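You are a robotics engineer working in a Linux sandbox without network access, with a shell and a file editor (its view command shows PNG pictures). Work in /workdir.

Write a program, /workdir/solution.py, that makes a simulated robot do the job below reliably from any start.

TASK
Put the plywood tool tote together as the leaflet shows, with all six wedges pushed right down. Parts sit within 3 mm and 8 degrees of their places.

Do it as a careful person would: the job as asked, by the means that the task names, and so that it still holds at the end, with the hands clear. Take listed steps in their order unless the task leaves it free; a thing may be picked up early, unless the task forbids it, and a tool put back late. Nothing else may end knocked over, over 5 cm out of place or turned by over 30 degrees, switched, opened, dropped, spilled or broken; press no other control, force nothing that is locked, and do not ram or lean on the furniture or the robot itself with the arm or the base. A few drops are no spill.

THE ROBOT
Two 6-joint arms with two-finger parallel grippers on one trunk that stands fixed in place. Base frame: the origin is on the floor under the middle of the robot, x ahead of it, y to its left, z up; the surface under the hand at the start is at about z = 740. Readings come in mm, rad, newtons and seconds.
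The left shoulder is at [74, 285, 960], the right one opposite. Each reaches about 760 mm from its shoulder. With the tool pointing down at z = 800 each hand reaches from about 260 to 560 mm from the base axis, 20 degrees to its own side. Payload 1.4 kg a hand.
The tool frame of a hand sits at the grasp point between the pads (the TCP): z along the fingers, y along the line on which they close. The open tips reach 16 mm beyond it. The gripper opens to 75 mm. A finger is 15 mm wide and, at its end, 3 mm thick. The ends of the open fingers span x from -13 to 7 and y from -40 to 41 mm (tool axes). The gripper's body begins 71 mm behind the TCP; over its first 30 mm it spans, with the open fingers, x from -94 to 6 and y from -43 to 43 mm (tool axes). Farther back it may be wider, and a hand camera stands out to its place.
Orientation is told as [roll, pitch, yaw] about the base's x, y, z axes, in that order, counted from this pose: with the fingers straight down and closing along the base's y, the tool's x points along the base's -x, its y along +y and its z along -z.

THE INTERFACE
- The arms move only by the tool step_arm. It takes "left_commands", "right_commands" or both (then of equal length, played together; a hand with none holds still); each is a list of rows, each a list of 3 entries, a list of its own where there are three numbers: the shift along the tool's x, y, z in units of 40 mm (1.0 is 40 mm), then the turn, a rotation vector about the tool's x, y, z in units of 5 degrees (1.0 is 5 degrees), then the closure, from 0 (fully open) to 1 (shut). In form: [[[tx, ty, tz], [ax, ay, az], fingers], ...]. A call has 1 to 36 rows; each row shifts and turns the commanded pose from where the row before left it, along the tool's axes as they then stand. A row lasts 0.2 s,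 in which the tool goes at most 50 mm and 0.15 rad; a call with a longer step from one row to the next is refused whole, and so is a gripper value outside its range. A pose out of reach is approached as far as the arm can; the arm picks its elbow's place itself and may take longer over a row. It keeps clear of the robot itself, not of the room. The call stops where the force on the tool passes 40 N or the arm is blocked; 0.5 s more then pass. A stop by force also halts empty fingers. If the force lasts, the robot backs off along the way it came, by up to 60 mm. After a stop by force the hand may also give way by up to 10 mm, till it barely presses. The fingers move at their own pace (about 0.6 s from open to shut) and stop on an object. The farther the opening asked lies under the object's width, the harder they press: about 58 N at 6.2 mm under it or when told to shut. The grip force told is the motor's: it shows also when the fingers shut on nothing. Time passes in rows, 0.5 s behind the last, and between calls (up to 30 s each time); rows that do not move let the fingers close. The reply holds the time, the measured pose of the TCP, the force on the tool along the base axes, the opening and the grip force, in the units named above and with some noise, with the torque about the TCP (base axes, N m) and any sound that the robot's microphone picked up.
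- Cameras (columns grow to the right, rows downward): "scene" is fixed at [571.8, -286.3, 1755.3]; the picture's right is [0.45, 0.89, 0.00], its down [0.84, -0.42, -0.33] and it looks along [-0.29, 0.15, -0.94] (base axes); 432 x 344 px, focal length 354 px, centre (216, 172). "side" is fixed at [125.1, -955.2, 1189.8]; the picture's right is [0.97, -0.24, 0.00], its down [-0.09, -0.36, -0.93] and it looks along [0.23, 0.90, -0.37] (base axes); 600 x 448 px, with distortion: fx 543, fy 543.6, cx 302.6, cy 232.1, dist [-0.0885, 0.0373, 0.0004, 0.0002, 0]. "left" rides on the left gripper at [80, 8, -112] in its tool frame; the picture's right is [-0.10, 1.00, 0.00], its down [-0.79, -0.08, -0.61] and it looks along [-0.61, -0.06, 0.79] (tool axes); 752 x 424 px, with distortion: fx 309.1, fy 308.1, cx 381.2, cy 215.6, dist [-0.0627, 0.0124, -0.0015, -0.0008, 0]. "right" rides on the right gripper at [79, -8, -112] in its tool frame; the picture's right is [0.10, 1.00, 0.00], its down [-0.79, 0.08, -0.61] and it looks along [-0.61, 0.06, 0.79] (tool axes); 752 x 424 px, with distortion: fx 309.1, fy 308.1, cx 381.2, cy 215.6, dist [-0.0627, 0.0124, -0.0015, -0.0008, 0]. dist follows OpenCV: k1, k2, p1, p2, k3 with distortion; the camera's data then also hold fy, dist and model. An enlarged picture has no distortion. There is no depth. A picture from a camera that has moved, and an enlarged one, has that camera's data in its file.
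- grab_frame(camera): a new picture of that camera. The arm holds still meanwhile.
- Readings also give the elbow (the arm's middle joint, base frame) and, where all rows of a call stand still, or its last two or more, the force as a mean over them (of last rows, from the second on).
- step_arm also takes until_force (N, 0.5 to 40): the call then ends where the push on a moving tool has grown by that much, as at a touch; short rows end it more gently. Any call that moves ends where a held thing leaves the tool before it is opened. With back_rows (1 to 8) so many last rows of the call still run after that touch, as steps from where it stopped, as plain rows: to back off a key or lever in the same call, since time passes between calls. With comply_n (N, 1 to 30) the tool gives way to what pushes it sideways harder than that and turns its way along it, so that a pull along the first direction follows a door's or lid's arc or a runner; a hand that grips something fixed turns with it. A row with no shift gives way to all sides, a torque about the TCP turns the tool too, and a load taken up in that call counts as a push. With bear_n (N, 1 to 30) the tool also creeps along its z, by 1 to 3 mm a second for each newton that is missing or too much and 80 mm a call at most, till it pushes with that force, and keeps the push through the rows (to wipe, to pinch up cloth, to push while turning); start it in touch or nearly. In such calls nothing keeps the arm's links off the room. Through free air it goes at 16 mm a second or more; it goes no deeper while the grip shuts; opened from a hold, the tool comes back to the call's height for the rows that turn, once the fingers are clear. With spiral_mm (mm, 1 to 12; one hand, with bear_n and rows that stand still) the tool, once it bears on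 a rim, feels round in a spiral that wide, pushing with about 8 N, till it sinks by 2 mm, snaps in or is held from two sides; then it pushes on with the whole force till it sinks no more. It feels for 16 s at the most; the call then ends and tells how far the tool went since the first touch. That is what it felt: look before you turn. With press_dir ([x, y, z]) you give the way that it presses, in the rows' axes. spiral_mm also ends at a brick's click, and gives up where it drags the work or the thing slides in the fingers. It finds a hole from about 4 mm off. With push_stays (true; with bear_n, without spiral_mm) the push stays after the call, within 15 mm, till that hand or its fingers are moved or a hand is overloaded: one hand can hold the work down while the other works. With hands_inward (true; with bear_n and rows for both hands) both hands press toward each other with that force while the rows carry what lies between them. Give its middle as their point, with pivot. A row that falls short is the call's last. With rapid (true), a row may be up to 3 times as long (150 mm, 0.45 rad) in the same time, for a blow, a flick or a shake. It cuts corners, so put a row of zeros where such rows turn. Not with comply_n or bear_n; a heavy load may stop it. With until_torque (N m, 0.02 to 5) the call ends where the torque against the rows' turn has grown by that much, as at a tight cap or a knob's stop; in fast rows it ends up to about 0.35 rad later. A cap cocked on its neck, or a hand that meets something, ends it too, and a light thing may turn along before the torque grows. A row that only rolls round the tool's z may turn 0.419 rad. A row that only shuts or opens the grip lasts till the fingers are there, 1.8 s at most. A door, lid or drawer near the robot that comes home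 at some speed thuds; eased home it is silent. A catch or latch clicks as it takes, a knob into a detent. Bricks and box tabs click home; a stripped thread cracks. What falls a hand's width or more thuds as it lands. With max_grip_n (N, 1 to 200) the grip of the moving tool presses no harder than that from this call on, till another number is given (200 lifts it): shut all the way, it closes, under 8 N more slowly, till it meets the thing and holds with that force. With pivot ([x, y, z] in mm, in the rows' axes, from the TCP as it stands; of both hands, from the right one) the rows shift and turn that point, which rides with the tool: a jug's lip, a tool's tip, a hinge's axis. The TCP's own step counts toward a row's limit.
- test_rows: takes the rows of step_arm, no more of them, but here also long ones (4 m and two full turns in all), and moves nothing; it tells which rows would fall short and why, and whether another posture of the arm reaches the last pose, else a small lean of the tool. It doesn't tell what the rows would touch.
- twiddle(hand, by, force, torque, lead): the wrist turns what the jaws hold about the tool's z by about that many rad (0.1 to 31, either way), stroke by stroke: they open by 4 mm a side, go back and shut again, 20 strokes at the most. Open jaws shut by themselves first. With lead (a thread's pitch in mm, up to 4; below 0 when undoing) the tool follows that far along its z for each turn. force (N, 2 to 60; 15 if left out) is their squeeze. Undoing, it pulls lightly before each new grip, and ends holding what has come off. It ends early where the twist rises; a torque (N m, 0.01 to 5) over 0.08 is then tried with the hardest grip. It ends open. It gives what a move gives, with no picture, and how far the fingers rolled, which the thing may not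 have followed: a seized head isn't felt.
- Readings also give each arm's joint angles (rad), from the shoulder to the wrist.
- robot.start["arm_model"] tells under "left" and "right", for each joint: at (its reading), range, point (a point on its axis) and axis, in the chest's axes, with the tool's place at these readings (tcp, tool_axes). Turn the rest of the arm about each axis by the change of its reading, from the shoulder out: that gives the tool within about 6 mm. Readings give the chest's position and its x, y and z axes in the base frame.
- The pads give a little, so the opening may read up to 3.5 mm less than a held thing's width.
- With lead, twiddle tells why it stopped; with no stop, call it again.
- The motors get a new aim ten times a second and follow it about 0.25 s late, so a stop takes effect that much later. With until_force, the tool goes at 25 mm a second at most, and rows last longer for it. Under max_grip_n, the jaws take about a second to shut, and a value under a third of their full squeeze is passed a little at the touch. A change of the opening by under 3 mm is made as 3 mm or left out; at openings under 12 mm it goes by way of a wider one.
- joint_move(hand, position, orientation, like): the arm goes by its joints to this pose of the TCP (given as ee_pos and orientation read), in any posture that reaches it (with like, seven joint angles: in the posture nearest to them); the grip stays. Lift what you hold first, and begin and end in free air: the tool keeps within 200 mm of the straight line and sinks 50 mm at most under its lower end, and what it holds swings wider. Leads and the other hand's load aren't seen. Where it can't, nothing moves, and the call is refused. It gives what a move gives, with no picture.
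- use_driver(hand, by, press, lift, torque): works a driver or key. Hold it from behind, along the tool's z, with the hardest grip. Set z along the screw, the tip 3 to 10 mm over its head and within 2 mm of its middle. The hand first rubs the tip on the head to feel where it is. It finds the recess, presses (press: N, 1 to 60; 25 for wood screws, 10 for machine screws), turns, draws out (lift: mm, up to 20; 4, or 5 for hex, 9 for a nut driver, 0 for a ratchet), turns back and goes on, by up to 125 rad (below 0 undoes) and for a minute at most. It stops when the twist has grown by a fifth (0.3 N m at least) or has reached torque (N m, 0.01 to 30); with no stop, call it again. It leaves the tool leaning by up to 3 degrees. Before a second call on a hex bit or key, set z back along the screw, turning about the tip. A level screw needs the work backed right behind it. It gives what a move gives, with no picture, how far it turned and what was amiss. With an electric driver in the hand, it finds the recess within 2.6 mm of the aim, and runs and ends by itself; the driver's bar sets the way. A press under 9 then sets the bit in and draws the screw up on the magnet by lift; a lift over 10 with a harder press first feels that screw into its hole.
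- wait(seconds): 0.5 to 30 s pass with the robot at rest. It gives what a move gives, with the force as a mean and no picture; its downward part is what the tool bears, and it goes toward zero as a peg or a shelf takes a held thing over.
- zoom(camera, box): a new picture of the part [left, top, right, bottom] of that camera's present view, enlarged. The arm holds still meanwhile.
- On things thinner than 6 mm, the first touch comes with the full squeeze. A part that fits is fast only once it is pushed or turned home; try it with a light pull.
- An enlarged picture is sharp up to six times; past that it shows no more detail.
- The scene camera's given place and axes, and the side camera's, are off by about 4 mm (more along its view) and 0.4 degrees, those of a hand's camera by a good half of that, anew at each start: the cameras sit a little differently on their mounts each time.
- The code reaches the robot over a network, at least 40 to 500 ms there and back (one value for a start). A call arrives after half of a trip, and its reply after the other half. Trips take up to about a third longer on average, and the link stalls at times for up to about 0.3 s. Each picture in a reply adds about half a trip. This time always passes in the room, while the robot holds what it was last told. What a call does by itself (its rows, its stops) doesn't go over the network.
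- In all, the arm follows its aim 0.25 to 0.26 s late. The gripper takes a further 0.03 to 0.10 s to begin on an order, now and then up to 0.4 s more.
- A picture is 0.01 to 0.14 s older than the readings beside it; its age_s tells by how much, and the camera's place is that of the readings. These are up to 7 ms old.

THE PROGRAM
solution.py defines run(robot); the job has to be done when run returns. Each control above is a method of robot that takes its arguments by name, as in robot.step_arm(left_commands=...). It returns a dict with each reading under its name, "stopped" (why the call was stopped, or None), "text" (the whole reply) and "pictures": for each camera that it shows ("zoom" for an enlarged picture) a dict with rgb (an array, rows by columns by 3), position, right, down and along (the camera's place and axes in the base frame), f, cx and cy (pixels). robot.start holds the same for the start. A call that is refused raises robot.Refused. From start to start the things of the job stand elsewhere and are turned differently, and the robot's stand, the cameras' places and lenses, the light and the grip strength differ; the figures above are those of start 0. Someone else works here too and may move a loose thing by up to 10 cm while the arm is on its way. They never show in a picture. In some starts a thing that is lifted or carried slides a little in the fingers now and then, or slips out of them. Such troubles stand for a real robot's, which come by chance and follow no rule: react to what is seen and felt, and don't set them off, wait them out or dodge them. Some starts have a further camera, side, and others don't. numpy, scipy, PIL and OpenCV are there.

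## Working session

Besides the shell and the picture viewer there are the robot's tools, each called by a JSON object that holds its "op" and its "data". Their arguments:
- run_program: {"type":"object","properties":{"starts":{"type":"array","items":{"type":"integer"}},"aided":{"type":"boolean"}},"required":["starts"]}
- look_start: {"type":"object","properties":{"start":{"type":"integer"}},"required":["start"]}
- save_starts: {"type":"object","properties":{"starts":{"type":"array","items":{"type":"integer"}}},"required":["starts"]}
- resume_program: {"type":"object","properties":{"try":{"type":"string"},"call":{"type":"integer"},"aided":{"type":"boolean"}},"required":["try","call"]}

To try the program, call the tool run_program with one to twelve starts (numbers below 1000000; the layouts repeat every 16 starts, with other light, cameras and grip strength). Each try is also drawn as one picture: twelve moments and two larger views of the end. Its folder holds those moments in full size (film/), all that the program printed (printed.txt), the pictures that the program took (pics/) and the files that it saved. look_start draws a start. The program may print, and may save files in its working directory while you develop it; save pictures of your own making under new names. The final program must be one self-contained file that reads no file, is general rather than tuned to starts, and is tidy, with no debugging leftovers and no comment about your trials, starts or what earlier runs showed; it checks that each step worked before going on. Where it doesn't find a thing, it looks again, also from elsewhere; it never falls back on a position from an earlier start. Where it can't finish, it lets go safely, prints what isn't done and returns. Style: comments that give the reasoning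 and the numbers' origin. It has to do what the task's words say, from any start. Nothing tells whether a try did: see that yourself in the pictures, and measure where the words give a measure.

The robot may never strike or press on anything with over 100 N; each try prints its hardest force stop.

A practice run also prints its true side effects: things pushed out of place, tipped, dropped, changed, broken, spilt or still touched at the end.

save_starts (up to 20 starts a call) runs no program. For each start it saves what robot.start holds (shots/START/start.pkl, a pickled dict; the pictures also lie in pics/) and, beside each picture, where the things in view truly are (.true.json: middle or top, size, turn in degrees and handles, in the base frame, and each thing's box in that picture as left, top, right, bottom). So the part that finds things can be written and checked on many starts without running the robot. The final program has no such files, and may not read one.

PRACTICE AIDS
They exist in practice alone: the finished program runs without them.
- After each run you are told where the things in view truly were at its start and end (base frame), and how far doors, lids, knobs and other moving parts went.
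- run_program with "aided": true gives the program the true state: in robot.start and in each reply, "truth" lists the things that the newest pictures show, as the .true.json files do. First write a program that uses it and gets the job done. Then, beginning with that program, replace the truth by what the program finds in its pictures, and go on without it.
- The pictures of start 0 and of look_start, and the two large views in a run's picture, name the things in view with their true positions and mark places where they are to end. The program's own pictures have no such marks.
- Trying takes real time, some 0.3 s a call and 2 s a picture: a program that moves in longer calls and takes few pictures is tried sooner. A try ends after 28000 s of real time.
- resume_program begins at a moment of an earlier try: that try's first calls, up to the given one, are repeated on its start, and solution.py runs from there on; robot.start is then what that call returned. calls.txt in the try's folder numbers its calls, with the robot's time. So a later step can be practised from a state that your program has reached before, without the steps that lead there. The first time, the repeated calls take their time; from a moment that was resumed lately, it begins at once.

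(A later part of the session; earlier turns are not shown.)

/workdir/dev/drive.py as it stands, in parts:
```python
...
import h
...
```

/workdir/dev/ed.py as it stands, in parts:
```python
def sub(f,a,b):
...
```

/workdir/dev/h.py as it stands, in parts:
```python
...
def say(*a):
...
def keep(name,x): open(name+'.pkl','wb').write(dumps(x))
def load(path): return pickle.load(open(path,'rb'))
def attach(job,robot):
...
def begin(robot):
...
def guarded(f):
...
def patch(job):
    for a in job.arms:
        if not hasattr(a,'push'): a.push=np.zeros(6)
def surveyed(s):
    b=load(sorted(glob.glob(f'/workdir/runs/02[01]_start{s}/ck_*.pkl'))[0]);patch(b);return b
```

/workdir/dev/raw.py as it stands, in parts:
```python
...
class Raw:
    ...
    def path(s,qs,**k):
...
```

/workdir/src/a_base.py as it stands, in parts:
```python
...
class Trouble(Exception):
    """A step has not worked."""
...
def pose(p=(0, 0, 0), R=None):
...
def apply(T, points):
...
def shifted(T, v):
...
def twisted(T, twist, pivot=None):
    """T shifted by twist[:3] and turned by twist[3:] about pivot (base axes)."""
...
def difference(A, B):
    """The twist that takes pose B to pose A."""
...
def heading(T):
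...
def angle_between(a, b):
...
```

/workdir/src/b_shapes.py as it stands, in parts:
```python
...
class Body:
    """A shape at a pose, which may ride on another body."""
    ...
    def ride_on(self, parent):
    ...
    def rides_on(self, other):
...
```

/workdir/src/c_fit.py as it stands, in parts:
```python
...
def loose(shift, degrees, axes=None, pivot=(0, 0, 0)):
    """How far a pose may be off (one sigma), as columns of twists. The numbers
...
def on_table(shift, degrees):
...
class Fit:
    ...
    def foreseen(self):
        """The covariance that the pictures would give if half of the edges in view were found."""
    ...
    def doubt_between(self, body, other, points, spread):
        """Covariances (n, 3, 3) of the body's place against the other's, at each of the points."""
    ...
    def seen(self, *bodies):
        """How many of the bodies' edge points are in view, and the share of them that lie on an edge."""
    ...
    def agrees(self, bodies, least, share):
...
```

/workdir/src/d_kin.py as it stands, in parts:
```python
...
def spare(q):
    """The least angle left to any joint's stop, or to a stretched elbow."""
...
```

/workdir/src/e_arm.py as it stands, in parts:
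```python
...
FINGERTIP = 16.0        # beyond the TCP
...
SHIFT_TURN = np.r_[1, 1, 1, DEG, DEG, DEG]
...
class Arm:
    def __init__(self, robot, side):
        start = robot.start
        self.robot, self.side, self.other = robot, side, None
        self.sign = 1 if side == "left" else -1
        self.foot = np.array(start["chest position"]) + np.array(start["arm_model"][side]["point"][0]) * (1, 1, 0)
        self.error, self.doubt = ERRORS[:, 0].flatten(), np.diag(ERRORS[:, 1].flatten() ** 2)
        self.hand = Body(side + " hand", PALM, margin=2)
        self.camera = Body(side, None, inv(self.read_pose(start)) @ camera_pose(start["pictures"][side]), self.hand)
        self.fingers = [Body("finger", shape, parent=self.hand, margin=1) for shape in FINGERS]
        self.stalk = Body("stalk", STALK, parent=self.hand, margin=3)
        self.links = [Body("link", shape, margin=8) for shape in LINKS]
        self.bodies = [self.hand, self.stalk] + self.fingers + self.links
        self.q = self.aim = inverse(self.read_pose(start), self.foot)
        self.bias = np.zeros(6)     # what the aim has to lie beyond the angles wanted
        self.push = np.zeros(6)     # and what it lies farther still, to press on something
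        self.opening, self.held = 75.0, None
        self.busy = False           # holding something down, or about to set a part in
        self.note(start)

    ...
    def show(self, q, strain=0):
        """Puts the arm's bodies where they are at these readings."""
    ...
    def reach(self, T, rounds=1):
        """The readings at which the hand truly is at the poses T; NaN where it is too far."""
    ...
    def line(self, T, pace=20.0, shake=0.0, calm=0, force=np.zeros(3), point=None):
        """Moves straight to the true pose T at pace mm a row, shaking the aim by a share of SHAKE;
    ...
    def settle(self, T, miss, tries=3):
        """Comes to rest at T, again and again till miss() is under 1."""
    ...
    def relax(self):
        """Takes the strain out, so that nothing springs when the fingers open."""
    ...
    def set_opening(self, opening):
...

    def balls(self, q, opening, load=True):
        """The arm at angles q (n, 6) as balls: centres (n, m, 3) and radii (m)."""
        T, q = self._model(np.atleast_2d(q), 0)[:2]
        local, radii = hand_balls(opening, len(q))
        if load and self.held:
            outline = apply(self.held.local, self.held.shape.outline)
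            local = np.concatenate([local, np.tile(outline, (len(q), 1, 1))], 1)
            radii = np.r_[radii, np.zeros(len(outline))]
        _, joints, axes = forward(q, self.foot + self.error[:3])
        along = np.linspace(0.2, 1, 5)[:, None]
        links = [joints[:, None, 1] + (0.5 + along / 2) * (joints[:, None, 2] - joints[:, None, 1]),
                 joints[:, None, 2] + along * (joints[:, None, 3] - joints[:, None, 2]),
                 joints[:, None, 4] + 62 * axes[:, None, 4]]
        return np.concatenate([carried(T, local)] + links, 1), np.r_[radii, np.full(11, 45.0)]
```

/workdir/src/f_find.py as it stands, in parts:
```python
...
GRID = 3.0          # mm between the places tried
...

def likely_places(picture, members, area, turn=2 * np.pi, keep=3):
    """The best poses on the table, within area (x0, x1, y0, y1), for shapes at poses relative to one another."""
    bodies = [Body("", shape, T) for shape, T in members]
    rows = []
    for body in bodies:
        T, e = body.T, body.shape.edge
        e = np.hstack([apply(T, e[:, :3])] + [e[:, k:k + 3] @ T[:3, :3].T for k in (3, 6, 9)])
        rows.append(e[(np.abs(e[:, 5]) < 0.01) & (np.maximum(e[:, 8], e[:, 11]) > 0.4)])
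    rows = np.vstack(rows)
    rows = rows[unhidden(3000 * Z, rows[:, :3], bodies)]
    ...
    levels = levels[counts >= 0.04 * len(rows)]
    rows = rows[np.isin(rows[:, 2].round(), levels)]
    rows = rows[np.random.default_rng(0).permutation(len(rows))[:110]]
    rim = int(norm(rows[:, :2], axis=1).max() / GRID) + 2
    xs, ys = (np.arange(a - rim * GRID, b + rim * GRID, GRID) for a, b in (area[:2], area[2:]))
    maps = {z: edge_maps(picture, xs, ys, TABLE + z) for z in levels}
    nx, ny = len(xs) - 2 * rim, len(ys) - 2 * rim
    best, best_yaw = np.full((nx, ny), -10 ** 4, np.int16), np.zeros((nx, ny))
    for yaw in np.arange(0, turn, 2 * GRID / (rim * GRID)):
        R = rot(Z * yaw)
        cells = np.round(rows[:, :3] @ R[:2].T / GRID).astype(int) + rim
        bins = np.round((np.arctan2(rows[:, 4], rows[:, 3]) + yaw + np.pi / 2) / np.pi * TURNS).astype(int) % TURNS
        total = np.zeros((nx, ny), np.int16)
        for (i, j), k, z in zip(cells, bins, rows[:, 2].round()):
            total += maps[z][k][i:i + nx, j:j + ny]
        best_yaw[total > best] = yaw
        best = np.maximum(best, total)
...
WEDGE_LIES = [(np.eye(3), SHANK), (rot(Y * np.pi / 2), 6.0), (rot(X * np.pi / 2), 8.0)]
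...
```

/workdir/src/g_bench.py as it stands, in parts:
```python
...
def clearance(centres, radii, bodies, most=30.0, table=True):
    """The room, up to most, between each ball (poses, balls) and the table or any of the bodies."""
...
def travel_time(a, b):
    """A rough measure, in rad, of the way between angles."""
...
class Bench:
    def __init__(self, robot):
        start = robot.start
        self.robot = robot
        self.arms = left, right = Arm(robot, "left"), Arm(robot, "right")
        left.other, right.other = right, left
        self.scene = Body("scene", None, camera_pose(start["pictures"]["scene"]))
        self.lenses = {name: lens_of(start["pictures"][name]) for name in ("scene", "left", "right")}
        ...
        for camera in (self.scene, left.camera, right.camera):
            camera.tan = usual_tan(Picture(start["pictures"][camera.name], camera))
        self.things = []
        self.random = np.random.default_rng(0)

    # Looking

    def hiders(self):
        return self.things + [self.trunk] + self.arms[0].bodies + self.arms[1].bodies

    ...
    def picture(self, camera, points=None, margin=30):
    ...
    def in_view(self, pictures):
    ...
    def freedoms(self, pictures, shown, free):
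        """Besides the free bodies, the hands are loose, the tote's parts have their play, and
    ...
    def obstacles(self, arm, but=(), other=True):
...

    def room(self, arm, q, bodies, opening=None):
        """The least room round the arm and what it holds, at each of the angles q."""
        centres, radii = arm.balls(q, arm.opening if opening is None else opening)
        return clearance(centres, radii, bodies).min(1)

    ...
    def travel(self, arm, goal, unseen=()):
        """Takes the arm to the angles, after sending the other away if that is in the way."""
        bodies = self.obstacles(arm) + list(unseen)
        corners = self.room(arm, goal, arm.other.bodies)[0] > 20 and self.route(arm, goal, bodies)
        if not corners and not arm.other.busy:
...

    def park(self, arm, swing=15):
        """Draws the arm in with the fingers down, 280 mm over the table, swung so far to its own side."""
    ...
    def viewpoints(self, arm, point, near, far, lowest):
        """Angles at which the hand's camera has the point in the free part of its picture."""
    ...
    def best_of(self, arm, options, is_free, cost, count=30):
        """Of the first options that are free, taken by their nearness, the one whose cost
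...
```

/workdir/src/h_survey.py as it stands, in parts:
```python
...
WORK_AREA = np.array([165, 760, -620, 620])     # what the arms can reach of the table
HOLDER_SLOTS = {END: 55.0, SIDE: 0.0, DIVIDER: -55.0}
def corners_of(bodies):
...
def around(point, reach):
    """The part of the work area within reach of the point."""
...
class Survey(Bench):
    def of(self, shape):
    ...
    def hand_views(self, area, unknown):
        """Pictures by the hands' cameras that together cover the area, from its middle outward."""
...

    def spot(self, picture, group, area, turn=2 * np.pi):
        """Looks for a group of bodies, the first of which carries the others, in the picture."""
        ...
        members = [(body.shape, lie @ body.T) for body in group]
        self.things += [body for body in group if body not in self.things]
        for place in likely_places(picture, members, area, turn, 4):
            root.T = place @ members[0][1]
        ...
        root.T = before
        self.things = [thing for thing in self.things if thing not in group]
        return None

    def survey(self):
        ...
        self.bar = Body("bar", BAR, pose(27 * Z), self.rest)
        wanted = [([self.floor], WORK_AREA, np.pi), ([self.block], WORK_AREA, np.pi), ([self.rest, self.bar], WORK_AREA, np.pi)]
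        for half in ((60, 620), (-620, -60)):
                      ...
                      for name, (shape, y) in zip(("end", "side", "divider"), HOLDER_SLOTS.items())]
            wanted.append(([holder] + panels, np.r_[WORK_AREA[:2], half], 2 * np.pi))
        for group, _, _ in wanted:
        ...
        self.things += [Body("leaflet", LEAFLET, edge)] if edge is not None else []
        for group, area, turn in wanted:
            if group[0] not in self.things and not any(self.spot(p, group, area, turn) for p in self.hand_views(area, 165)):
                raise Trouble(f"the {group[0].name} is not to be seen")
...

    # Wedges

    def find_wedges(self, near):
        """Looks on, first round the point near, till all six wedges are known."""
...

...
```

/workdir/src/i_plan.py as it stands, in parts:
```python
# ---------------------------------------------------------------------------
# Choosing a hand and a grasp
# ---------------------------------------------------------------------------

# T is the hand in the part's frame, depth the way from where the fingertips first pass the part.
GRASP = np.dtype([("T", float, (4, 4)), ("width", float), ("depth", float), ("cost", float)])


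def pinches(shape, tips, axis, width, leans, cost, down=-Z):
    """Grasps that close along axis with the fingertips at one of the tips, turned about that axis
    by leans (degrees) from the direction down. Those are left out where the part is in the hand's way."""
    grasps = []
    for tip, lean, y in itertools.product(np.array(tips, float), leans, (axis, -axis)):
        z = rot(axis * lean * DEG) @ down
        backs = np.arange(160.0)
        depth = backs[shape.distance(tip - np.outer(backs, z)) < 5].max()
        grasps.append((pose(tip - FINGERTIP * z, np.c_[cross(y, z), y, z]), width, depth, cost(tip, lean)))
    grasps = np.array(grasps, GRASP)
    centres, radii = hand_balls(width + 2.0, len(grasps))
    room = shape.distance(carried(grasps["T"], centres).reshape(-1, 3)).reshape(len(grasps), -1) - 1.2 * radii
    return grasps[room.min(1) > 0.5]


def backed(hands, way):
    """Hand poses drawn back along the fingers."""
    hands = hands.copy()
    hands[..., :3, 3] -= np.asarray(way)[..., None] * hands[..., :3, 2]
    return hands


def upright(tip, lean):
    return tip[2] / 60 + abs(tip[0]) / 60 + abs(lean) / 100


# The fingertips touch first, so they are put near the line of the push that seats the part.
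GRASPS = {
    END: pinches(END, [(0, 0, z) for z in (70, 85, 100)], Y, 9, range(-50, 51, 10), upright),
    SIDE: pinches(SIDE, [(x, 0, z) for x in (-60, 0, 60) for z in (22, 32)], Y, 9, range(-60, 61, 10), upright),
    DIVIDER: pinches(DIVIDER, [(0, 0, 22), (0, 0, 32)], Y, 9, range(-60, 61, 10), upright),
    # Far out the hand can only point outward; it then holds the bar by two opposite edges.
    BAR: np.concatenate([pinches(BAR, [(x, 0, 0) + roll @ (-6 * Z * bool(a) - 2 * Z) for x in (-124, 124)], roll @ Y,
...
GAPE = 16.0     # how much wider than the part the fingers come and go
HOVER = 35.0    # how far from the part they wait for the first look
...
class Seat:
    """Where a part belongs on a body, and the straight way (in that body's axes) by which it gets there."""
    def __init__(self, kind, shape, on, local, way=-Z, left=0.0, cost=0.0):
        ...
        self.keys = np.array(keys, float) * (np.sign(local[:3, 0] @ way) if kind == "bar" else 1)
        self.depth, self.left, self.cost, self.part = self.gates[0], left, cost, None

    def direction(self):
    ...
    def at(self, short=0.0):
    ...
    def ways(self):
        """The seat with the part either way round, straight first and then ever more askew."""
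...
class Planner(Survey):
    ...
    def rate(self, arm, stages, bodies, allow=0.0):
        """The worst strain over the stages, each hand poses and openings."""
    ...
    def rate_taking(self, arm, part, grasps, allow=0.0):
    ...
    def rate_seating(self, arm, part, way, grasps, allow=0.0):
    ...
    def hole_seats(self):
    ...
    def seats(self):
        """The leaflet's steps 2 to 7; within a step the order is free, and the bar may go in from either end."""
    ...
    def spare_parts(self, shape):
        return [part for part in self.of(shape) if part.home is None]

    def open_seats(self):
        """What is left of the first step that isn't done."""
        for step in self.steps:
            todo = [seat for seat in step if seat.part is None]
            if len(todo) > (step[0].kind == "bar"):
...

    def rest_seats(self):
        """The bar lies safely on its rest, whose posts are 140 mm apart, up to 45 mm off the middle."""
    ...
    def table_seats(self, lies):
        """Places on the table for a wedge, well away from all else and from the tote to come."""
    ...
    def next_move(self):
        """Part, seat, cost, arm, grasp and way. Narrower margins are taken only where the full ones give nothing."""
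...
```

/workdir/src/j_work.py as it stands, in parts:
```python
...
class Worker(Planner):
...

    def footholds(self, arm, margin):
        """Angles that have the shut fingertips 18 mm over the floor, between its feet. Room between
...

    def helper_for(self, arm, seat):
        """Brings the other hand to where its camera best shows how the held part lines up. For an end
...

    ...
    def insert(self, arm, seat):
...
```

```bash
cd /workdir/dev; python - <<'E'
from ed import sub
s=open('../src/j_work.py').read()
foot=s[s.index('    def footholds('):s.index('    def helper_for(')]
new='''# ---------------------------------------------------------------------------
# Taking a part and setting it in
# ---------------------------------------------------------------------------

IN_PLANE = np.array([1, 0, 1, 0, 1, 0])     # the pads square a part up; only these ways can it lie off between them


def must(stopped):
    if stopped:
        raise Trouble(stopped)


def offsets(part, way, up=0.0):
    """How far the part's key points lie short of their seat, and how they lie beside the way there."""
    gaps = apply(way.at(), way.keys) + up * Z - apply(part.T, way.keys)
    short = gaps @ way.direction()
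    return short, gaps - np.outer(short, way.direction())


class Worker(Planner):
    # Seeing the part

    def views(self, arm, part, eyes, points, whole, get):
        """Pictures for placing a part: a wedge needs an enlarged one, the other parts fill the view as it is."""
        pictures = [get(arm.camera)] if whole or part.shape is not WEDGE else []
        if part.shape is WEDGE:
            pictures.append(get(arm.camera, corners_of([part]), 32))
        return pictures + [get(eye, points, 45) for eye in eyes]

    def place(self, pictures, part, guesses):
        """Fits all that is in view. The part has few edges beside the rest, so it also gets a search of its own
        from each guess (a pose on its parent and its looseness) till one fits well; later ones have to do clearly better."""
        part.local, basis = guesses[0]
        fit = self.fit(pictures, {part: basis}, 3)
        best = joint = (fit.seen(part)[1] + 0.03, part.local)
        for k, (part.local, looseness) in enumerate(guesses):
            count, share = Fit(pictures, [part], self.hiders(), {part: looseness}, 4).seen(part)
            best = max(best, (share * (count > 0.6 * fit.seen(part)[0]) - 0.07 * k, part.local), key=lambda b: b[0])
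            if best[0] > 0.8:
                break
        part.local = best[1]
        return fit if best is joint else self.fit(pictures, {part: basis / 3}, 1)

    def check_seen(self, fit, bodies, name):
        count, share = fit.seen(*bodies)
        if count >= 12 and share < 0.42:
            raise Trouble(f"the {name} is not where it should be")

    def sight(self, arm, part, whole):
        """Places the hand and a part that it is about to take."""
        play = ((0.6, 0.4, 0.3), (1, 1, 2)) if part.shape is WEDGE else ((1, 0.3, 0), (0.1, 0, 0.2))
        pictures = self.views(arm, part, [], None, whole, self.picture)
        fit = self.fit(pictures, {part: loose(*play, part.T)} if part.parent else {}, 3)
        if part.shape is WEDGE and not fit.agrees([part], 12, 0.42):
            self.lose(part)
            raise Trouble("a wedge is not where it was")
        self.check_seen(fit, [part], part.name)

    def in_hand(self, arm, slip):
        """How a held part may lie between the pads: it slides by slip mm and swings about the fingertips.
        The bar, held by two edges, may also roll."""
        part = arm.held
        basis = loose((slip, 0.3, slip), (0.6, 1.5 * slip, 0.7), arm.hand.T, apply(arm.hand.T, FINGERTIP * Z) - part.T[:3, 3])
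        return np.hstack([basis, loose(0, (3 * slip, 0, 0), part.T)]) if arm.grasp["width"] > 21 else basis

    def watch(self, arm, eyes=(), points=None, whole=False, slip=0.6):
        """Places the held part and what is round it, by the hand's own camera and the other eyes."""
        part, meant = arm.held, arm.grasp["T"]
        if not arm.has_hold():
            raise Trouble(f"the {part.name} has slipped out")
        off = difference(inv(part.local @ meant), np.eye(4))
        local = part.local if part.shape is BAR else inv(meant @ twisted(np.eye(4), off * IN_PLANE))
        pictures = self.views(arm, part, eyes, points, whole, self.picture)
        fit = self.place(pictures, part, [(local, self.in_hand(arm, slip)), (local, self.in_hand(arm, 5))])
        say("     in hand", (difference(inv(part.local @ meant), np.eye(4)) / SHIFT_TURN).round(1), fit.seen(part))
        return fit

    def inspect(self, arm, part, seat, eyes=()):
        """Places a part that has been let go, as it was left or in its seat. Returns whether it is right in."""
        way = seat.facing(part)
        gap = min(norm(way.at()[:3, 3] - part.T[:3, 3]), 20)
        basis = loose(1 + np.abs(way.direction()) * gap / 3, 1.5 + gap / 3)
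        pictures = self.views(arm, part, eyes, self.focus(way, part, 0), False, self.picture)
        seated = way.local if part.parent else way.at()
        fit = self.place(pictures, part, [(part.local, basis), (seated, loose(1, 1.5))])
        short, beside = offsets(part, way)
        say("   left at", short.round(1), (beside @ way.on.T[:3, :3]).round(1).tolist(),
            (difference(part.T, way.at())[3:] @ way.on.T[:3, :3] / DEG).round(1), fit.seen(part))
        if not fit.agrees([part], 10, 0.42):
            seat.part = None
            self.lose(part)
            raise Trouble(f"the {part.name} hasn't stayed where it was put")
        # Well within the task's 3 mm and 8 degrees; a wedge has to be down to what a picture can tell.
        return (short.max() < (1.0 if part.shape is WEDGE else 1.8) and short.min() > -3 and
                norm(beside, axis=1).max() < 2.8 and norm(difference(part.T, way.at())[3:]) < 6 * DEG)

    def focus(self, way, part, gate):
        """What an enlarged picture has to show of the part and its seat."""
        keys = np.vstack([apply(way.at(short), way.keys) for short in (gate - 16, gate + 10)])
        return np.vstack([keys - 40 * Z, keys + 25 * Z]) if part.shape is BAR else np.vstack([keys, corners_of([part])])

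    # Taking

    def make_room(self, arm, hands):
        """Sends the other arm away if it is near any of these poses."""
        angles = np.array([arm.angles(T) for T in hands])
        if not arm.other.busy and self.room(arm, angles, arm.other.bodies, table=False).min() < 28:
            self.park(arm.other)

    def withdraw(self, arm):
        """Takes the hand out of a tight place, by the way that was noted on going in."""
        way_out, arm.way_out, arm.busy = arm.way_out, None, False
        if way_out is not None:
            if arm.push.any():
                arm.relax()
            must(arm.line(way_out, 10, 0.5))

    def take(self, arm, part, grasp, lift):
        def hand(back=0.0):
            return backed(part.T @ grasp["T"], back)

        def slip():
            return inv(hand()) @ arm.hand.T

        def miss():
            return np.abs((apply(slip(), FINGERTIP * Z) - FINGERTIP * Z) / (2.0, 1.5, 2.5)).max()

        arm.opening, arm.grasp = grasp["width"] + GAPE, grasp
        self.make_room(arm, [hand(), hand(grasp["depth"])])
        self.travel(arm, arm.angles(hand(grasp["depth"] + HOVER)))
        self.sight(arm, part, True)
        if self.rate_taking(arm, part, np.array([grasp]), 1.0)[0] == np.inf:
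            raise Trouble(f"the {part.name} can't be taken as planned")
        arm.way_out = hand(grasp["depth"] + HOVER)
        must(arm.line(hand(grasp["depth"] + 3), 15, 1.0, 3))
        self.sight(arm, part, False)
        for _ in range(2):
            must(arm.settle(hand(), miss))
            self.sight(arm, part, False)
            say("take miss", round(miss(), 2), difference(slip(), np.eye(4)) / SHIFT_TURN)
            if miss() < 1.2:
                break
        off = difference(slip(), np.eye(4)) * IN_PLANE
        arm.set_opening(0)
        say("gap", arm.gap)
        if not arm.has_hold() or arm.gap > grasp["width"] + 2:
            arm.set_opening(grasp["width"] + GAPE)
            raise Trouble(f"the fingers have missed the {part.name}")
        part.parent, part.local, part.home = arm.hand, inv(grasp["T"] @ twisted(np.eye(4), off)), None
        arm.held, arm.way_out = part, None
        if lift:
            must(arm.line(shifted(arm.hand.T, lift * Z), 6, 0.6))
        self.watch(arm, slip=3.0 if grasp["width"] > 21 else 1.0)

    # Setting in

    def best_way(self, arm, seat):
        """The way into the seat that suits the part as it really lies in the hand, or None."""
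        grasp = np.array([arm.grasp])
        grasp["T"] = inv(arm.held.local)
        for allow in (0.0, 1.0):
            best = (np.inf, None)
            for way in seat.ways():
                if way.cost < best[0]:
                    best = min(best, (self.rate_seating(arm, arm.held, way, grasp, allow)[0], way), key=lambda b: b[0])
            if best[1]:
                return best[1]
        return None

    def bring(self, arm, seat):
        """Carries the held part to just before its seat, with a look from higher up on the way in case
        someone has moved things. Returns the way in, or None if there is none with this grip."""
        def waiting(way, up):
            return shifted(way.at(way.depth + 15), up * Z + (1 + up / 20) * way.aside()) @ inv(arm.held.local)

        way = self.best_way(arm, seat)
        if way is None or offsets(arm.held, way)[0].max() < way.depth and arm.held.parent is arm.hand and seat.part is arm.held:
            return way
        self.make_room(arm, [waiting(way, 0), way.at(way.left) @ inv(arm.held.local)])
        for up in (60, 85, 40):
            q = arm.reach(waiting(way, up), 2)
            if spare(q) > 0 and self.room(arm, q, self.obstacles(arm, other=False))[0] > 15:
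                self.travel(arm, q)
                self.check_seen(self.watch(arm, whole=True), self.group(seat.on), seat.on.name)
                way = self.best_way(arm, seat)
                break
        if way:
            self.travel(arm, arm.angles(waiting(way, 0)))
            arm.way_out = waiting(way, 0)
        return way

''' + foot + '''    def helper_for(self, arm, way, gate):
        """Brings the other hand to where its camera best shows how the held part meets the gate. For an end
        it also holds the floor down, which is too light to stay put. Returns the further cameras to use."""
        part, other, holds = arm.held, arm.other, way.kind == "end"
        across = np.eye(3) - 0.7 * np.outer(way.direction(), way.direction())

        def doubt():
            pictures = self.views(arm, part, [other.camera], self.focus(way, part, gate), True, self.imagined)
            shown = self.in_view(pictures)
            fit = Fit(pictures, shown, self.hiders(), self.freedoms(pictures, shown, {part: self.in_hand(arm, 2)}), 0)
            spreads = fit.doubt_between(part, way.on, apply(part.T, way.keys), fit.foreseen())
            return np.sqrt(np.linalg.eigvalsh(across @ spreads @ across).max())

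        def margin(qs):
            centres, radii = other.balls(qs, other.opening)
            apart = clearance(centres, radii, ghosts, 50, table=False).min(1)
            return np.minimum(clearance(centres, radii, bodies).min(1) - (11 if holds else 25), (apart - 30) / 2)

        if way.kind not in ("end", "side", "divider", "bar"):
            return []
        ghosts = []     # the working arm all along its way
        for short in np.linspace(way.left, gate + 15, 2 + int(gate / 80)):
            arm.show(arm.angles(way.at(short) @ inv(part.local)))
            ghosts += [Body("", body.shape, body.T) for body in arm.bodies + [part]]
        arm.show(arm.q, arm.aim - arm.q)
        bodies, other.opening = self.obstacles(other), 0 if holds else 75
        middle = self.focus(way, part, gate).mean(0)
        options = self.footholds(other, margin) if holds else self.viewpoints(other, middle, 200, 460, 15)
        q = self.best_of(other, options, lambda qs: margin(qs) > 0, lambda: 8 * doubt(), 20)
        if q is None:
            say("no helper")
            self.park(other)
            return [self.scene]
        self.travel(other, q)
        self.fit([self.picture(other.camera)], tries=3)
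        say("doubt with other", doubt())
        if holds:
            height = apply(inv(self.floor.T), apply(other.hand.T, FINGERTIP * Z))[2] - DECK_Z
            other.busy, other.way_out = True, shifted(other.hand.T, 8 * Z)
            down = shifted(other.hand.T, -height * Z)
            must(other.line(down, 6))
            must(other.line(down, force=-14 * Z, shake=0.5, calm=3))
        return [other.camera]

    def feed(self, arm, way):
        """Lines the held part up before each gate, eases it through, and pushes it home. Returns the further cameras used."""
        part = arm.held
        up = 4.0 * (way.kind == "end")      # an end is lined up clear of the table, where nothing drags it

        def hand(short, aside=0.0 * Z):
            return shifted(way.at(short), aside) @ inv(part.local)

        def miss():
            beside = offsets(part, way, up)[1] * (1, 1, 0.3 if up else 1) + aside
            return norm(beside, axis=1).max() / (1.6 if part.shape in (BAR, END) else 1.1)

        def look(gate, whole=False):
            fit = self.watch(arm, eyes, self.focus(way, part, gate), whole)
            self.check_seen(fit, self.group(way.on), way.on.name)
            short, beside = offsets(part, way)
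            say("   at", short.round(1), (beside @ way.on.T[:3, :3]).round(1).tolist(),
                (difference(part.T, way.at())[3:] @ way.on.T[:3, :3] / DEG).round(1), "bias", (arm.bias / DEG).round(1))
            return short.max()

        def push(short, newtons):
            point = apply(way.at(short), way.keys).mean(0)
            must(arm.line(hand(short, aside), 4, 0.8, 3, newtons * way.direction() - 3 * Z * bool(up), point))

        arm.busy, aside = True, np.zeros(3)
        short = offsets(part, way)[0].max()
        gates = [gate for gate in way.gates if way.left + 3 < gate < short + 6]
        eyes = self.helper_for(arm, way, (gates + [0])[0])
        look((gates + [0])[0], True)
        for gate in gates:
            lined_up = gate != gates[0]
            if lined_up and way.kind == "bar":
                must(arm.line(hand(gate + 20), 10, 0.8))
                eyes, lined_up = self.helper_for(arm, way, gate), False
                look(gate)
            # If it is blocked though it looks right, it is tried 1.5 mm off to each side.
            axes = np.linalg.svd(way.direction()[None] @ way.on.T[:3, :3])[2][1:] @ way.on.T[:3, :3].T
            for aside in 1.5 * np.array([(0, 0), (0, 0), (1, 0), (-1, 0), (0, 1), (0, -1)]) @ axes * (1, 1, not up):
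                for _ in range(0 if lined_up else 3):
                    must(arm.settle(hand(gate + 6, aside + up * Z), miss))
                    look(gate)
                    if miss() < 1:
                        break
                if up:
                    must(arm.line(hand(gate + 7, aside - 1.5 * Z), 3, 0.8, 2))
                    push(gate + 7, 0)
                push(max(gate - 16, way.left), 4 if up else 1.5)
                lined_up = False
                if look(gate) < max(gate - 7, way.left + 2.5):
                    break
            else:
                raise Trouble(f"the {part.name} doesn't go in")
        aside = np.zeros(3)
        for newtons in [] if way.left else way.pushes:
            push(0, newtons)
            if (-1.0 if part.shape is BAR else -np.inf) < look(0) < 1.0:
                break
        arm.relax()
        return eyes

    def let_go(self, arm, way):
        part = arm.held
        part.ride_on(None if way.kind == "table" else way.on)
        arm.held, arm.way_out = None, backed(arm.hand.T, arm.grasp["depth"] + 15)
        arm.set_opening(arm.grasp["width"] + GAPE)
        self.withdraw(arm)

    def press(self, part, seat, newtons):
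        """Presses the middle of the part's top down with shut fingertips. Returns the arm that did."""
        way, top = seat.facing(part), np.array([0, 0, part.shape.high[2]])
        turns = Rotation.from_euler("ZYZ", self.random.uniform((-np.pi, 130 * DEG, -np.pi), (np.pi, np.pi, np.pi), (900, 3))).as_matrix()
        # Leaning fingertips touch with the lowest side of their 12 x 6 mm end.
        touch = np.c_[np.tanh(-4 * turns[:, 2, :2]) * (5, 2.5) - (0.7, 0), np.full(len(turns), FINGERTIP)]

        def hands(T, up):
            poses = np.tile(np.eye(4), (len(turns), 1, 1))
            poses[:, :3, :3], poses[:, :3, 3] = turns, apply(T, top) + up * Z - (turns @ touch[..., None])[..., 0]
            return poses

        costs = []
        for arm in self.arms:
            stages = [(hands(way.at(), 3), 0.0), (hands(part.T, 25), 0.0)]
            costs.append(self.rate(arm, stages, self.obstacles(arm, [part], other=False), 0.3) + 3 * (1 + turns[:, 2, 2]) +
                         0.1 * np.nan_to_num(travel_time(arm.reach(stages[1][0]), arm.q)))
        which, k = np.unravel_index(np.argmin(costs), (2, len(turns)))
        if costs[which][k] == np.inf:
            raise Trouble(f"no hand can press on the {part.name}")
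        arm = self.arms[which]
        say("PRESS", arm.side, newtons, "lean", round(angle_between(turns[k, :, 2], -Z) / DEG), round(costs[which][k], 1))
        arm.opening = 0
        self.make_room(arm, [hands(part.T, 0)[k]])
        self.travel(arm, arm.angles(hands(part.T, 25)[k]))
        self.inspect(arm, part, seat)
        arm.way_out, over = hands(part.T, 30)[k], hands(part.T, 5)[k]
        must(arm.settle(over, lambda: norm((arm.hand.T @ (*touch[k], 1) - over @ (*touch[k], 1))[:2]) / 1.5))
        must(arm.line(hands(part.T, 0)[k], 3, 0.8))
        for force in (2, newtons):
            must(arm.line(hands(way.at(), 0)[k], 4, 0.8, 3, -force * Z, apply(way.at(), top)))
        self.withdraw(arm)
        return arm


'''
open('../src/j_work.py','w').write(new)
open('../src/k_job.py','w').write('''# ---------------------------------------------------------------------------
# The whole job
# ---------------------------------------------------------------------------

class Job(Worker):
    def places_to_put_back(self, part):
        if part.shape is WEDGE:
            return self.hole_seats() + self.table_seats(WEDGE_LIES)
        if part.shape is BAR:
            return self.rest_seats()
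        slots = [Seat("holder", part.shape, holder, pose((0, HOLDER_SLOTS[part.shape], 9))) for holder in self.of(HOLDER)]
        return [slot for slot in slots if not any(other.parent is slot.on for other in self.of(part.shape))]

    def take_next(self):
        part, seat, cost, arm, grasp, way = self.next_move()
        say("=====", seat.kind, seat.local[:3, 3].round(), "part", part.T[:3, 3].round(), arm.side, round(cost, 1), "left", way.left, "ask", way.cost,
            "lean", round(angle_between((way.at() @ grasp["T"])[:3, 2], -Z) / DEG), "w", grasp["width"])
        arm.goal, arm.tries = seat, 0
        self.take(arm, part, grasp, 66 if part.parent is self.floor and part.shape is not WEDGE else 32)

    def set_down(self, arm):
        """Puts what the arm holds into the seat that it is meant for or, failing that, back where it can be taken anew."""
        part, arm.tries = arm.held, arm.tries + 1
        for seat in [arm.goal] * (arm.tries <= 2) + self.places_to_put_back(part):
            way = self.bring(arm, seat)
            if way:
                break
        else:
            raise Trouble(f"the {part.name} can't be put anywhere")
        say("  way", way.kind, "left", way.left, "ask", way.cost)
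        eyes = self.feed(arm, way)
        self.let_go(arm, way)
        builds = any(seat in step for step in self.steps)
        seat.part, seat.tries = part if builds else None, seat.tries * (seat.part is part)
        right_in = self.inspect(arm, part, seat, eyes)
        self.withdraw(arm.other)
        if builds and right_in and not (way.left and part.shape is WEDGE):      # that one hasn't been pushed yet
            part.home = seat.facing(part).local
        if seat.kind == "block" and not right_in and offsets(part, seat.facing(part))[0].max() > 4:
            self.inspect(self.press(part, seat, 4), part, seat)

    def drive_home(self, seat):
        """Works on a part that is in its seat but not right in. If that is of no use, it is taken out again."""
        part, seat.tries = seat.part, seat.tries + 1
        if seat.kind in ("end", "bar"):
            plan = self.plan([part], [seat], 0.6).get((part, seat))
            if plan is None or seat.tries > 3:
                raise Trouble(f"the {part.name} can't be pushed right in")
            _, arm, grasp, _ = plan
            arm.goal, arm.tries = seat, 0
            self.take(arm, part, grasp, 0)
        elif seat.tries > len(seat.pushes):
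            seat.part = None
        elif self.inspect(self.press(part, seat, seat.pushes[seat.tries - 1]), part, seat):
            part.home = seat.facing(part).local

    def step(self):
        holding = [arm for arm in self.arms if arm.held]
        unfinished = [seat for seat in self.open_seats() if seat.part]
        if holding:
            self.set_down(holding[0])
        elif unfinished:
            self.drive_home(unfinished[0])
        else:
            self.take_next()

    def recover(self):
        """Gets the hands out of the work and looks at the whole bench again."""
        for arm in self.arms:
            if arm.held and not arm.has_hold():
                part, arm.held = arm.held, None
                self.lose(part)
        for arm in sorted(self.arms, key=lambda a: a.held is None):
            self.withdraw(arm)
        self.take_stock()
''')
f='src/i_plan.py'
sub(f,'''        self.depth, self.left, self.cost, self.part = self.gates[0], left, cost, None
''','''        self.depth, self.left, self.cost = self.gates[0], left, cost
        self.part, self.tries = None, 0

    def is_done(self):
        return self.part is not None and self.part.home is not None

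    def aside(self):
        """Where a part waits beside its way in: an end clear of the table, a wedge clear of the end."""
        return 8.0 * Z * (self.kind == "end") + 6 * np.sign(self.local[0, 3]) * self.on.T[:3, 0] * (self.kind == "wedge")

    def facing(self, part):
        """The seat, straight, for the part the way round that it is."""
        return max(self.ways()[:2], key=lambda way: np.trace(way.at()[:3, :3].T @ part.T[:3, :3]))
''')
sub(f,'''        return [part for part in self.of(shape) if part.home is None]
''','''        return [part for part in self.of(shape) if not any(seat.part is part for step in self.steps for seat in step)]
''')
sub(f,"todo = [seat for seat in step if seat.part is None]","todo = [seat for seat in step if not seat.is_done()]")
f='src/g_bench.py'
sub(f,'''    def room(self, arm, q, bodies, opening=None):''','''    def room(self, arm, q, bodies, table=True):''')
sub(f,'''        centres, radii = arm.balls(q, arm.opening if opening is None else opening)
        return clearance(centres, radii, bodies).min(1)''','''        return clearance(*arm.balls(q, arm.opening), bodies, table=table).min(1)''')
sub(f,"self.room(arm, goal, arm.other.bodies)[0] > 20","self.room(arm, goal, arm.other.bodies, table=False)[0] > 20")
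sub(f,'''    def hiders(self):''','''    def group(self, root):
        return [thing for thing in self.things if thing.rides_on(root)]

    def hiders(self):''')
sub(f,'''        self.things = []
''','''        self.things = []
        self.missing = []       # parts that have gone astray, each where it was last known
''')
f='src/e_arm.py'
sub(f,'''        self.opening, self.held = 75.0, None
''','''        self.opening, self.held, self.grasp = 75.0, None, None
        self.goal, self.tries = None, 0     # the seat that the held part is meant for, and how often that was tried
        self.way_out = None         # in a tight place, the pose to which the hand can go straight back
''')
sub(f,'''    def balls(self, q''','''    def has_hold(self):
        return self.gap > self.grasp["width"] - 6       # the pads give by up to 3.5 mm, and the bar may roll

    def balls(self, q''')
f='src/h_survey.py'
sub(f,'''    # Wedges
''','''    def lose(self, part):
        part.ride_on(None)
        part.home = None
        self.things.remove(part)
        self.missing.append(part)

    def take_stock(self):
        """Finds again whatever has been moved or dropped."""
        overview = self.overview()
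        for root in [self.floor, self.block, self.rest] + self.of(HOLDER):
            group = [root] + [thing for thing in self.group(root) if thing is not root]
            if not self.fit([self.picture(self.scene, corners_of(group), 40)], {root: on_table(3, 1.5)}).agrees(group, 30, 0.5):
                area, turns = around(root.T[:3, 3], 130), heading(root.T) + np.array([-50, 50]) * DEG
                if not self.spot(overview, group, area, turns) and not any(
                        self.spot(picture, group, area, turns) for picture in self.hand_views(area, 165)):
                    raise Trouble(f"the {root.name} is not to be seen")
        while self.missing:
            part = self.missing[0]
            if part.shape is not WEDGE:
                raise Trouble(f"the {part.name} is lost")
            self.find_wedges(part.T[:3, 3])
            self.missing.pop(0)

    # Wedges
''')
sub(f,"def spot(self, picture, group, area, turn=2 * np.pi):","def spot(self, picture, group, area, turns):")
sub(f,'''        self.things += [body for body in group if body not in self.things]
        for place in likely_places(picture, members, area, turn, 4):''','''        new = [body for body in group if body not in self.things]
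        self.things += new
        for place in likely_places(picture, members, area, turns):''')
sub(f,"[thing for thing in self.things if thing not in group]","[thing for thing in self.things if thing not in new]")
sub(f,"wanted = [([self.floor], WORK_AREA, np.pi), ([self.block], WORK_AREA, np.pi), ([self.rest, self.bar], WORK_AREA, np.pi)]","wanted = [(group, WORK_AREA, (0, np.pi)) for group in ([self.floor], [self.block], [self.rest, self.bar])]")
sub(f,"np.r_[WORK_AREA[:2], half], 2 * np.pi))","np.r_[WORK_AREA[:2], half], (0, 2 * np.pi)))")
sub(f,"        for group, area, turn in wanted:","        for group, area, turns in wanted:")
sub(f,"self.spot(p, group, area, turn) for","self.spot(p, group, area, turns) for")
f='src/f_find.py'
sub(f,"def likely_places(picture, members, area, turn=2 * np.pi, keep=3):","def likely_places(picture, members, area, turns, keep=4):")
sub(f,'"""The best poses on the table, within area (x0, x1, y0, y1), for','"""The best poses on the table, within area (x0, x1, y0, y1) and between two turns, for')
sub(f,"np.arange(0, turn, 2 * GRID","np.arange(*turns, 2 * GRID")
sub('src/j_work.py','''        if way is None or offsets(arm.held, way)[0].max() < way.depth and arm.held.parent is arm.hand and seat.part is arm.held:
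''','''        if way is None or seat.part is arm.held:        # the latter is in its seat already, but not right in
''')
sub('dev/h.py','''        if not hasattr(a,'push'): a.push=np.zeros(6)
''','''        for k,v in dict(push=np.zeros(6),grasp=None,goal=None,tries=0,way_out=None).items(): a.__dict__.setdefault(k,v)
    job.__dict__.setdefault('missing',[])
    if hasattr(job,'steps') and not hasattr(job.steps[0][0],'kind'): job.steps=job.seats()
''')
open('drive.py','w').write('''"""dev driver: runs the job step by step, with checkpoints; settings in /workdir/dev/cfg.py"""
import h
from h import *
def run(robot):
    cfg={};exec(open('/workdir/dev/cfg.py').read(),cfg)
    h.OV=cfg.get('OV',True)
    h.VERBOSE=cfg.get('VERBOSE',False)
    robot=begin(robot)
    def main():
        if cfg.get('RESUME'):
            job=load(cfg['RESUME']);attach(job,robot);patch(job);robot.n=int(cfg['RESUME'].split('_')[-1][:-4])
        else:
            job=Job(robot);job.survey();job.steps=job.seats()
        n=troubles=0;upset=getattr(job,'upset',False)
        while job.open_seats() and n<cfg.get('STEPS',99):
            job.upset=upset;keep(f'ck_{robot.n}',job);say('CHECKPOINT',robot.n,'cpu',round(time.process_time()))
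            try:
                if upset: job.recover();upset=False
                else: job.step();n+=1
            except Trouble as t:
                say('TROUBLE',t);print('TROUBLE',robot.n,t);troubles+=1;upset=True
                if troubles>cfg.get('TROUBLES',3): break
        job.upset=upset;keep(f'ck_{robot.n}',job);say('CHECKPOINT',robot.n,'cpu',round(time.process_time()))
        print('open:',[s.kind for s in job.open_seats()])
        if not job.open_seats():
            for a in job.arms: job.park(a,105)
    guarded(main)
''')
E
grep -n "THREADS" -r /workdir/dev/*.py /workdir/solution.py | head; cat > cfg.py <<'E'
OV='keep'
TROUBLES=2
E
cat > ../solution.py <<'E'
import os
os.environ['OPENBLAS_NUM_THREADS']=os.environ['OMP_NUM_THREADS']='1'
import sys; sys.path.insert(0,'/workdir/dev')
import drive
def run(robot): drive.run(robot)
E
python -c "import drive"; python t10.py 5
```

```text
5 en:r1.8/-40 en:l1.8/-20 we:r3.9/-50A1.5 we:l2.6/5 we:l2.0/20 we:l2.0/15 si:r1.4/-30 si:l0.8/-10 di:r1.3/-30 di:l0.7/-10 ba:l1.1/10w20 we:l1.8/-40 we:r1.5/-55 33 s
```

```bash
cd /workdir; ls; wc -l src/*.py dev/*.py; cat solution.py; cat dev/cfg.py; cat dev/drive.py
```

```text
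dev
lg
mont.py
pics
runs
shots
solution.py
src
start0
tmp
tr.py
unlog.py
    88 src/a_base.py
   160 src/b_shapes.py
   256 src/c_fit.py
    65 src/d_kin.py
   299 src/e_arm.py
   148 src/f_find.py
   230 src/g_bench.py
   216 src/h_survey.py
   271 src/i_plan.py
   356 src/j_work.py
    75 src/k_job.py
    48 dev/basic.py
     2 dev/cfg.py
    27 dev/drive.py
     2 dev/ed.py
    98 dev/h.py
    30 dev/kin.py
    48 dev/lib.py
    19 dev/ortho.py
    11 dev/plot.py
    18 dev/raw.py
    12 dev/t1.py
    15 dev/t10.py
    23 dev/t11.py
    15 dev/t12.py
    14 dev/t13.py
    17 dev/t14.py
    27 dev/t15.py
    16 dev/t16.py
    31 dev/t2.py
    34 dev/t3.py
    20 dev/t4.py
    11 dev/t5.py
    41 dev/t6.py
    16 dev/t7.py
    10 dev/t8.py
    12 dev/t9.py
  2781 total
import os
os.environ['OPENBLAS_NUM_THREADS']=os.environ['OMP_NUM_THREADS']='1'
import sys; sys.path.insert(0,'/workdir/dev')
import drive
def run(robot): drive.run(robot)
OV='keep'
TROUBLES=2
"""dev driver: runs the job step by step, with checkpoints; settings in /workdir/dev/cfg.py"""
import h
from h import *
def run(robot):
    cfg={};exec(open('/workdir/dev/cfg.py').read(),cfg)
    h.OV=cfg.get('OV',True)
    h.VERBOSE=cfg.get('VERBOSE',False)
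    robot=begin(robot)
    def main():
        if cfg.get('RESUME'):
            job=load(cfg['RESUME']);attach(job,robot);patch(job);robot.n=int(cfg['RESUME'].split('_')[-1][:-4])
        else:
            job=Job(robot);job.survey();job.steps=job.seats()
        n=troubles=0;upset=getattr(job,'upset',False)
        while job.open_seats() and n<cfg.get('STEPS',99):
            job.upset=upset;keep(f'ck_{robot.n}',job);say('CHECKPOINT',robot.n,'cpu',round(time.process_time()))
            try:
                if upset: job.recover();upset=False
                else: job.step();n+=1
            except Trouble as t:
                say('TROUBLE',t);print('TROUBLE',robot.n,t);troubles+=1;upset=True
                if troubles>cfg.get('TROUBLES',3): break
        job.upset=upset;keep(f'ck_{robot.n}',job);say('CHECKPOINT',robot.n,'cpu',round(time.process_time()))
        print('open:',[s.kind for s in job.open_seats()])
        if not job.open_seats():
            for a in job.arms: job.park(a,105)
    guarded(main)
```

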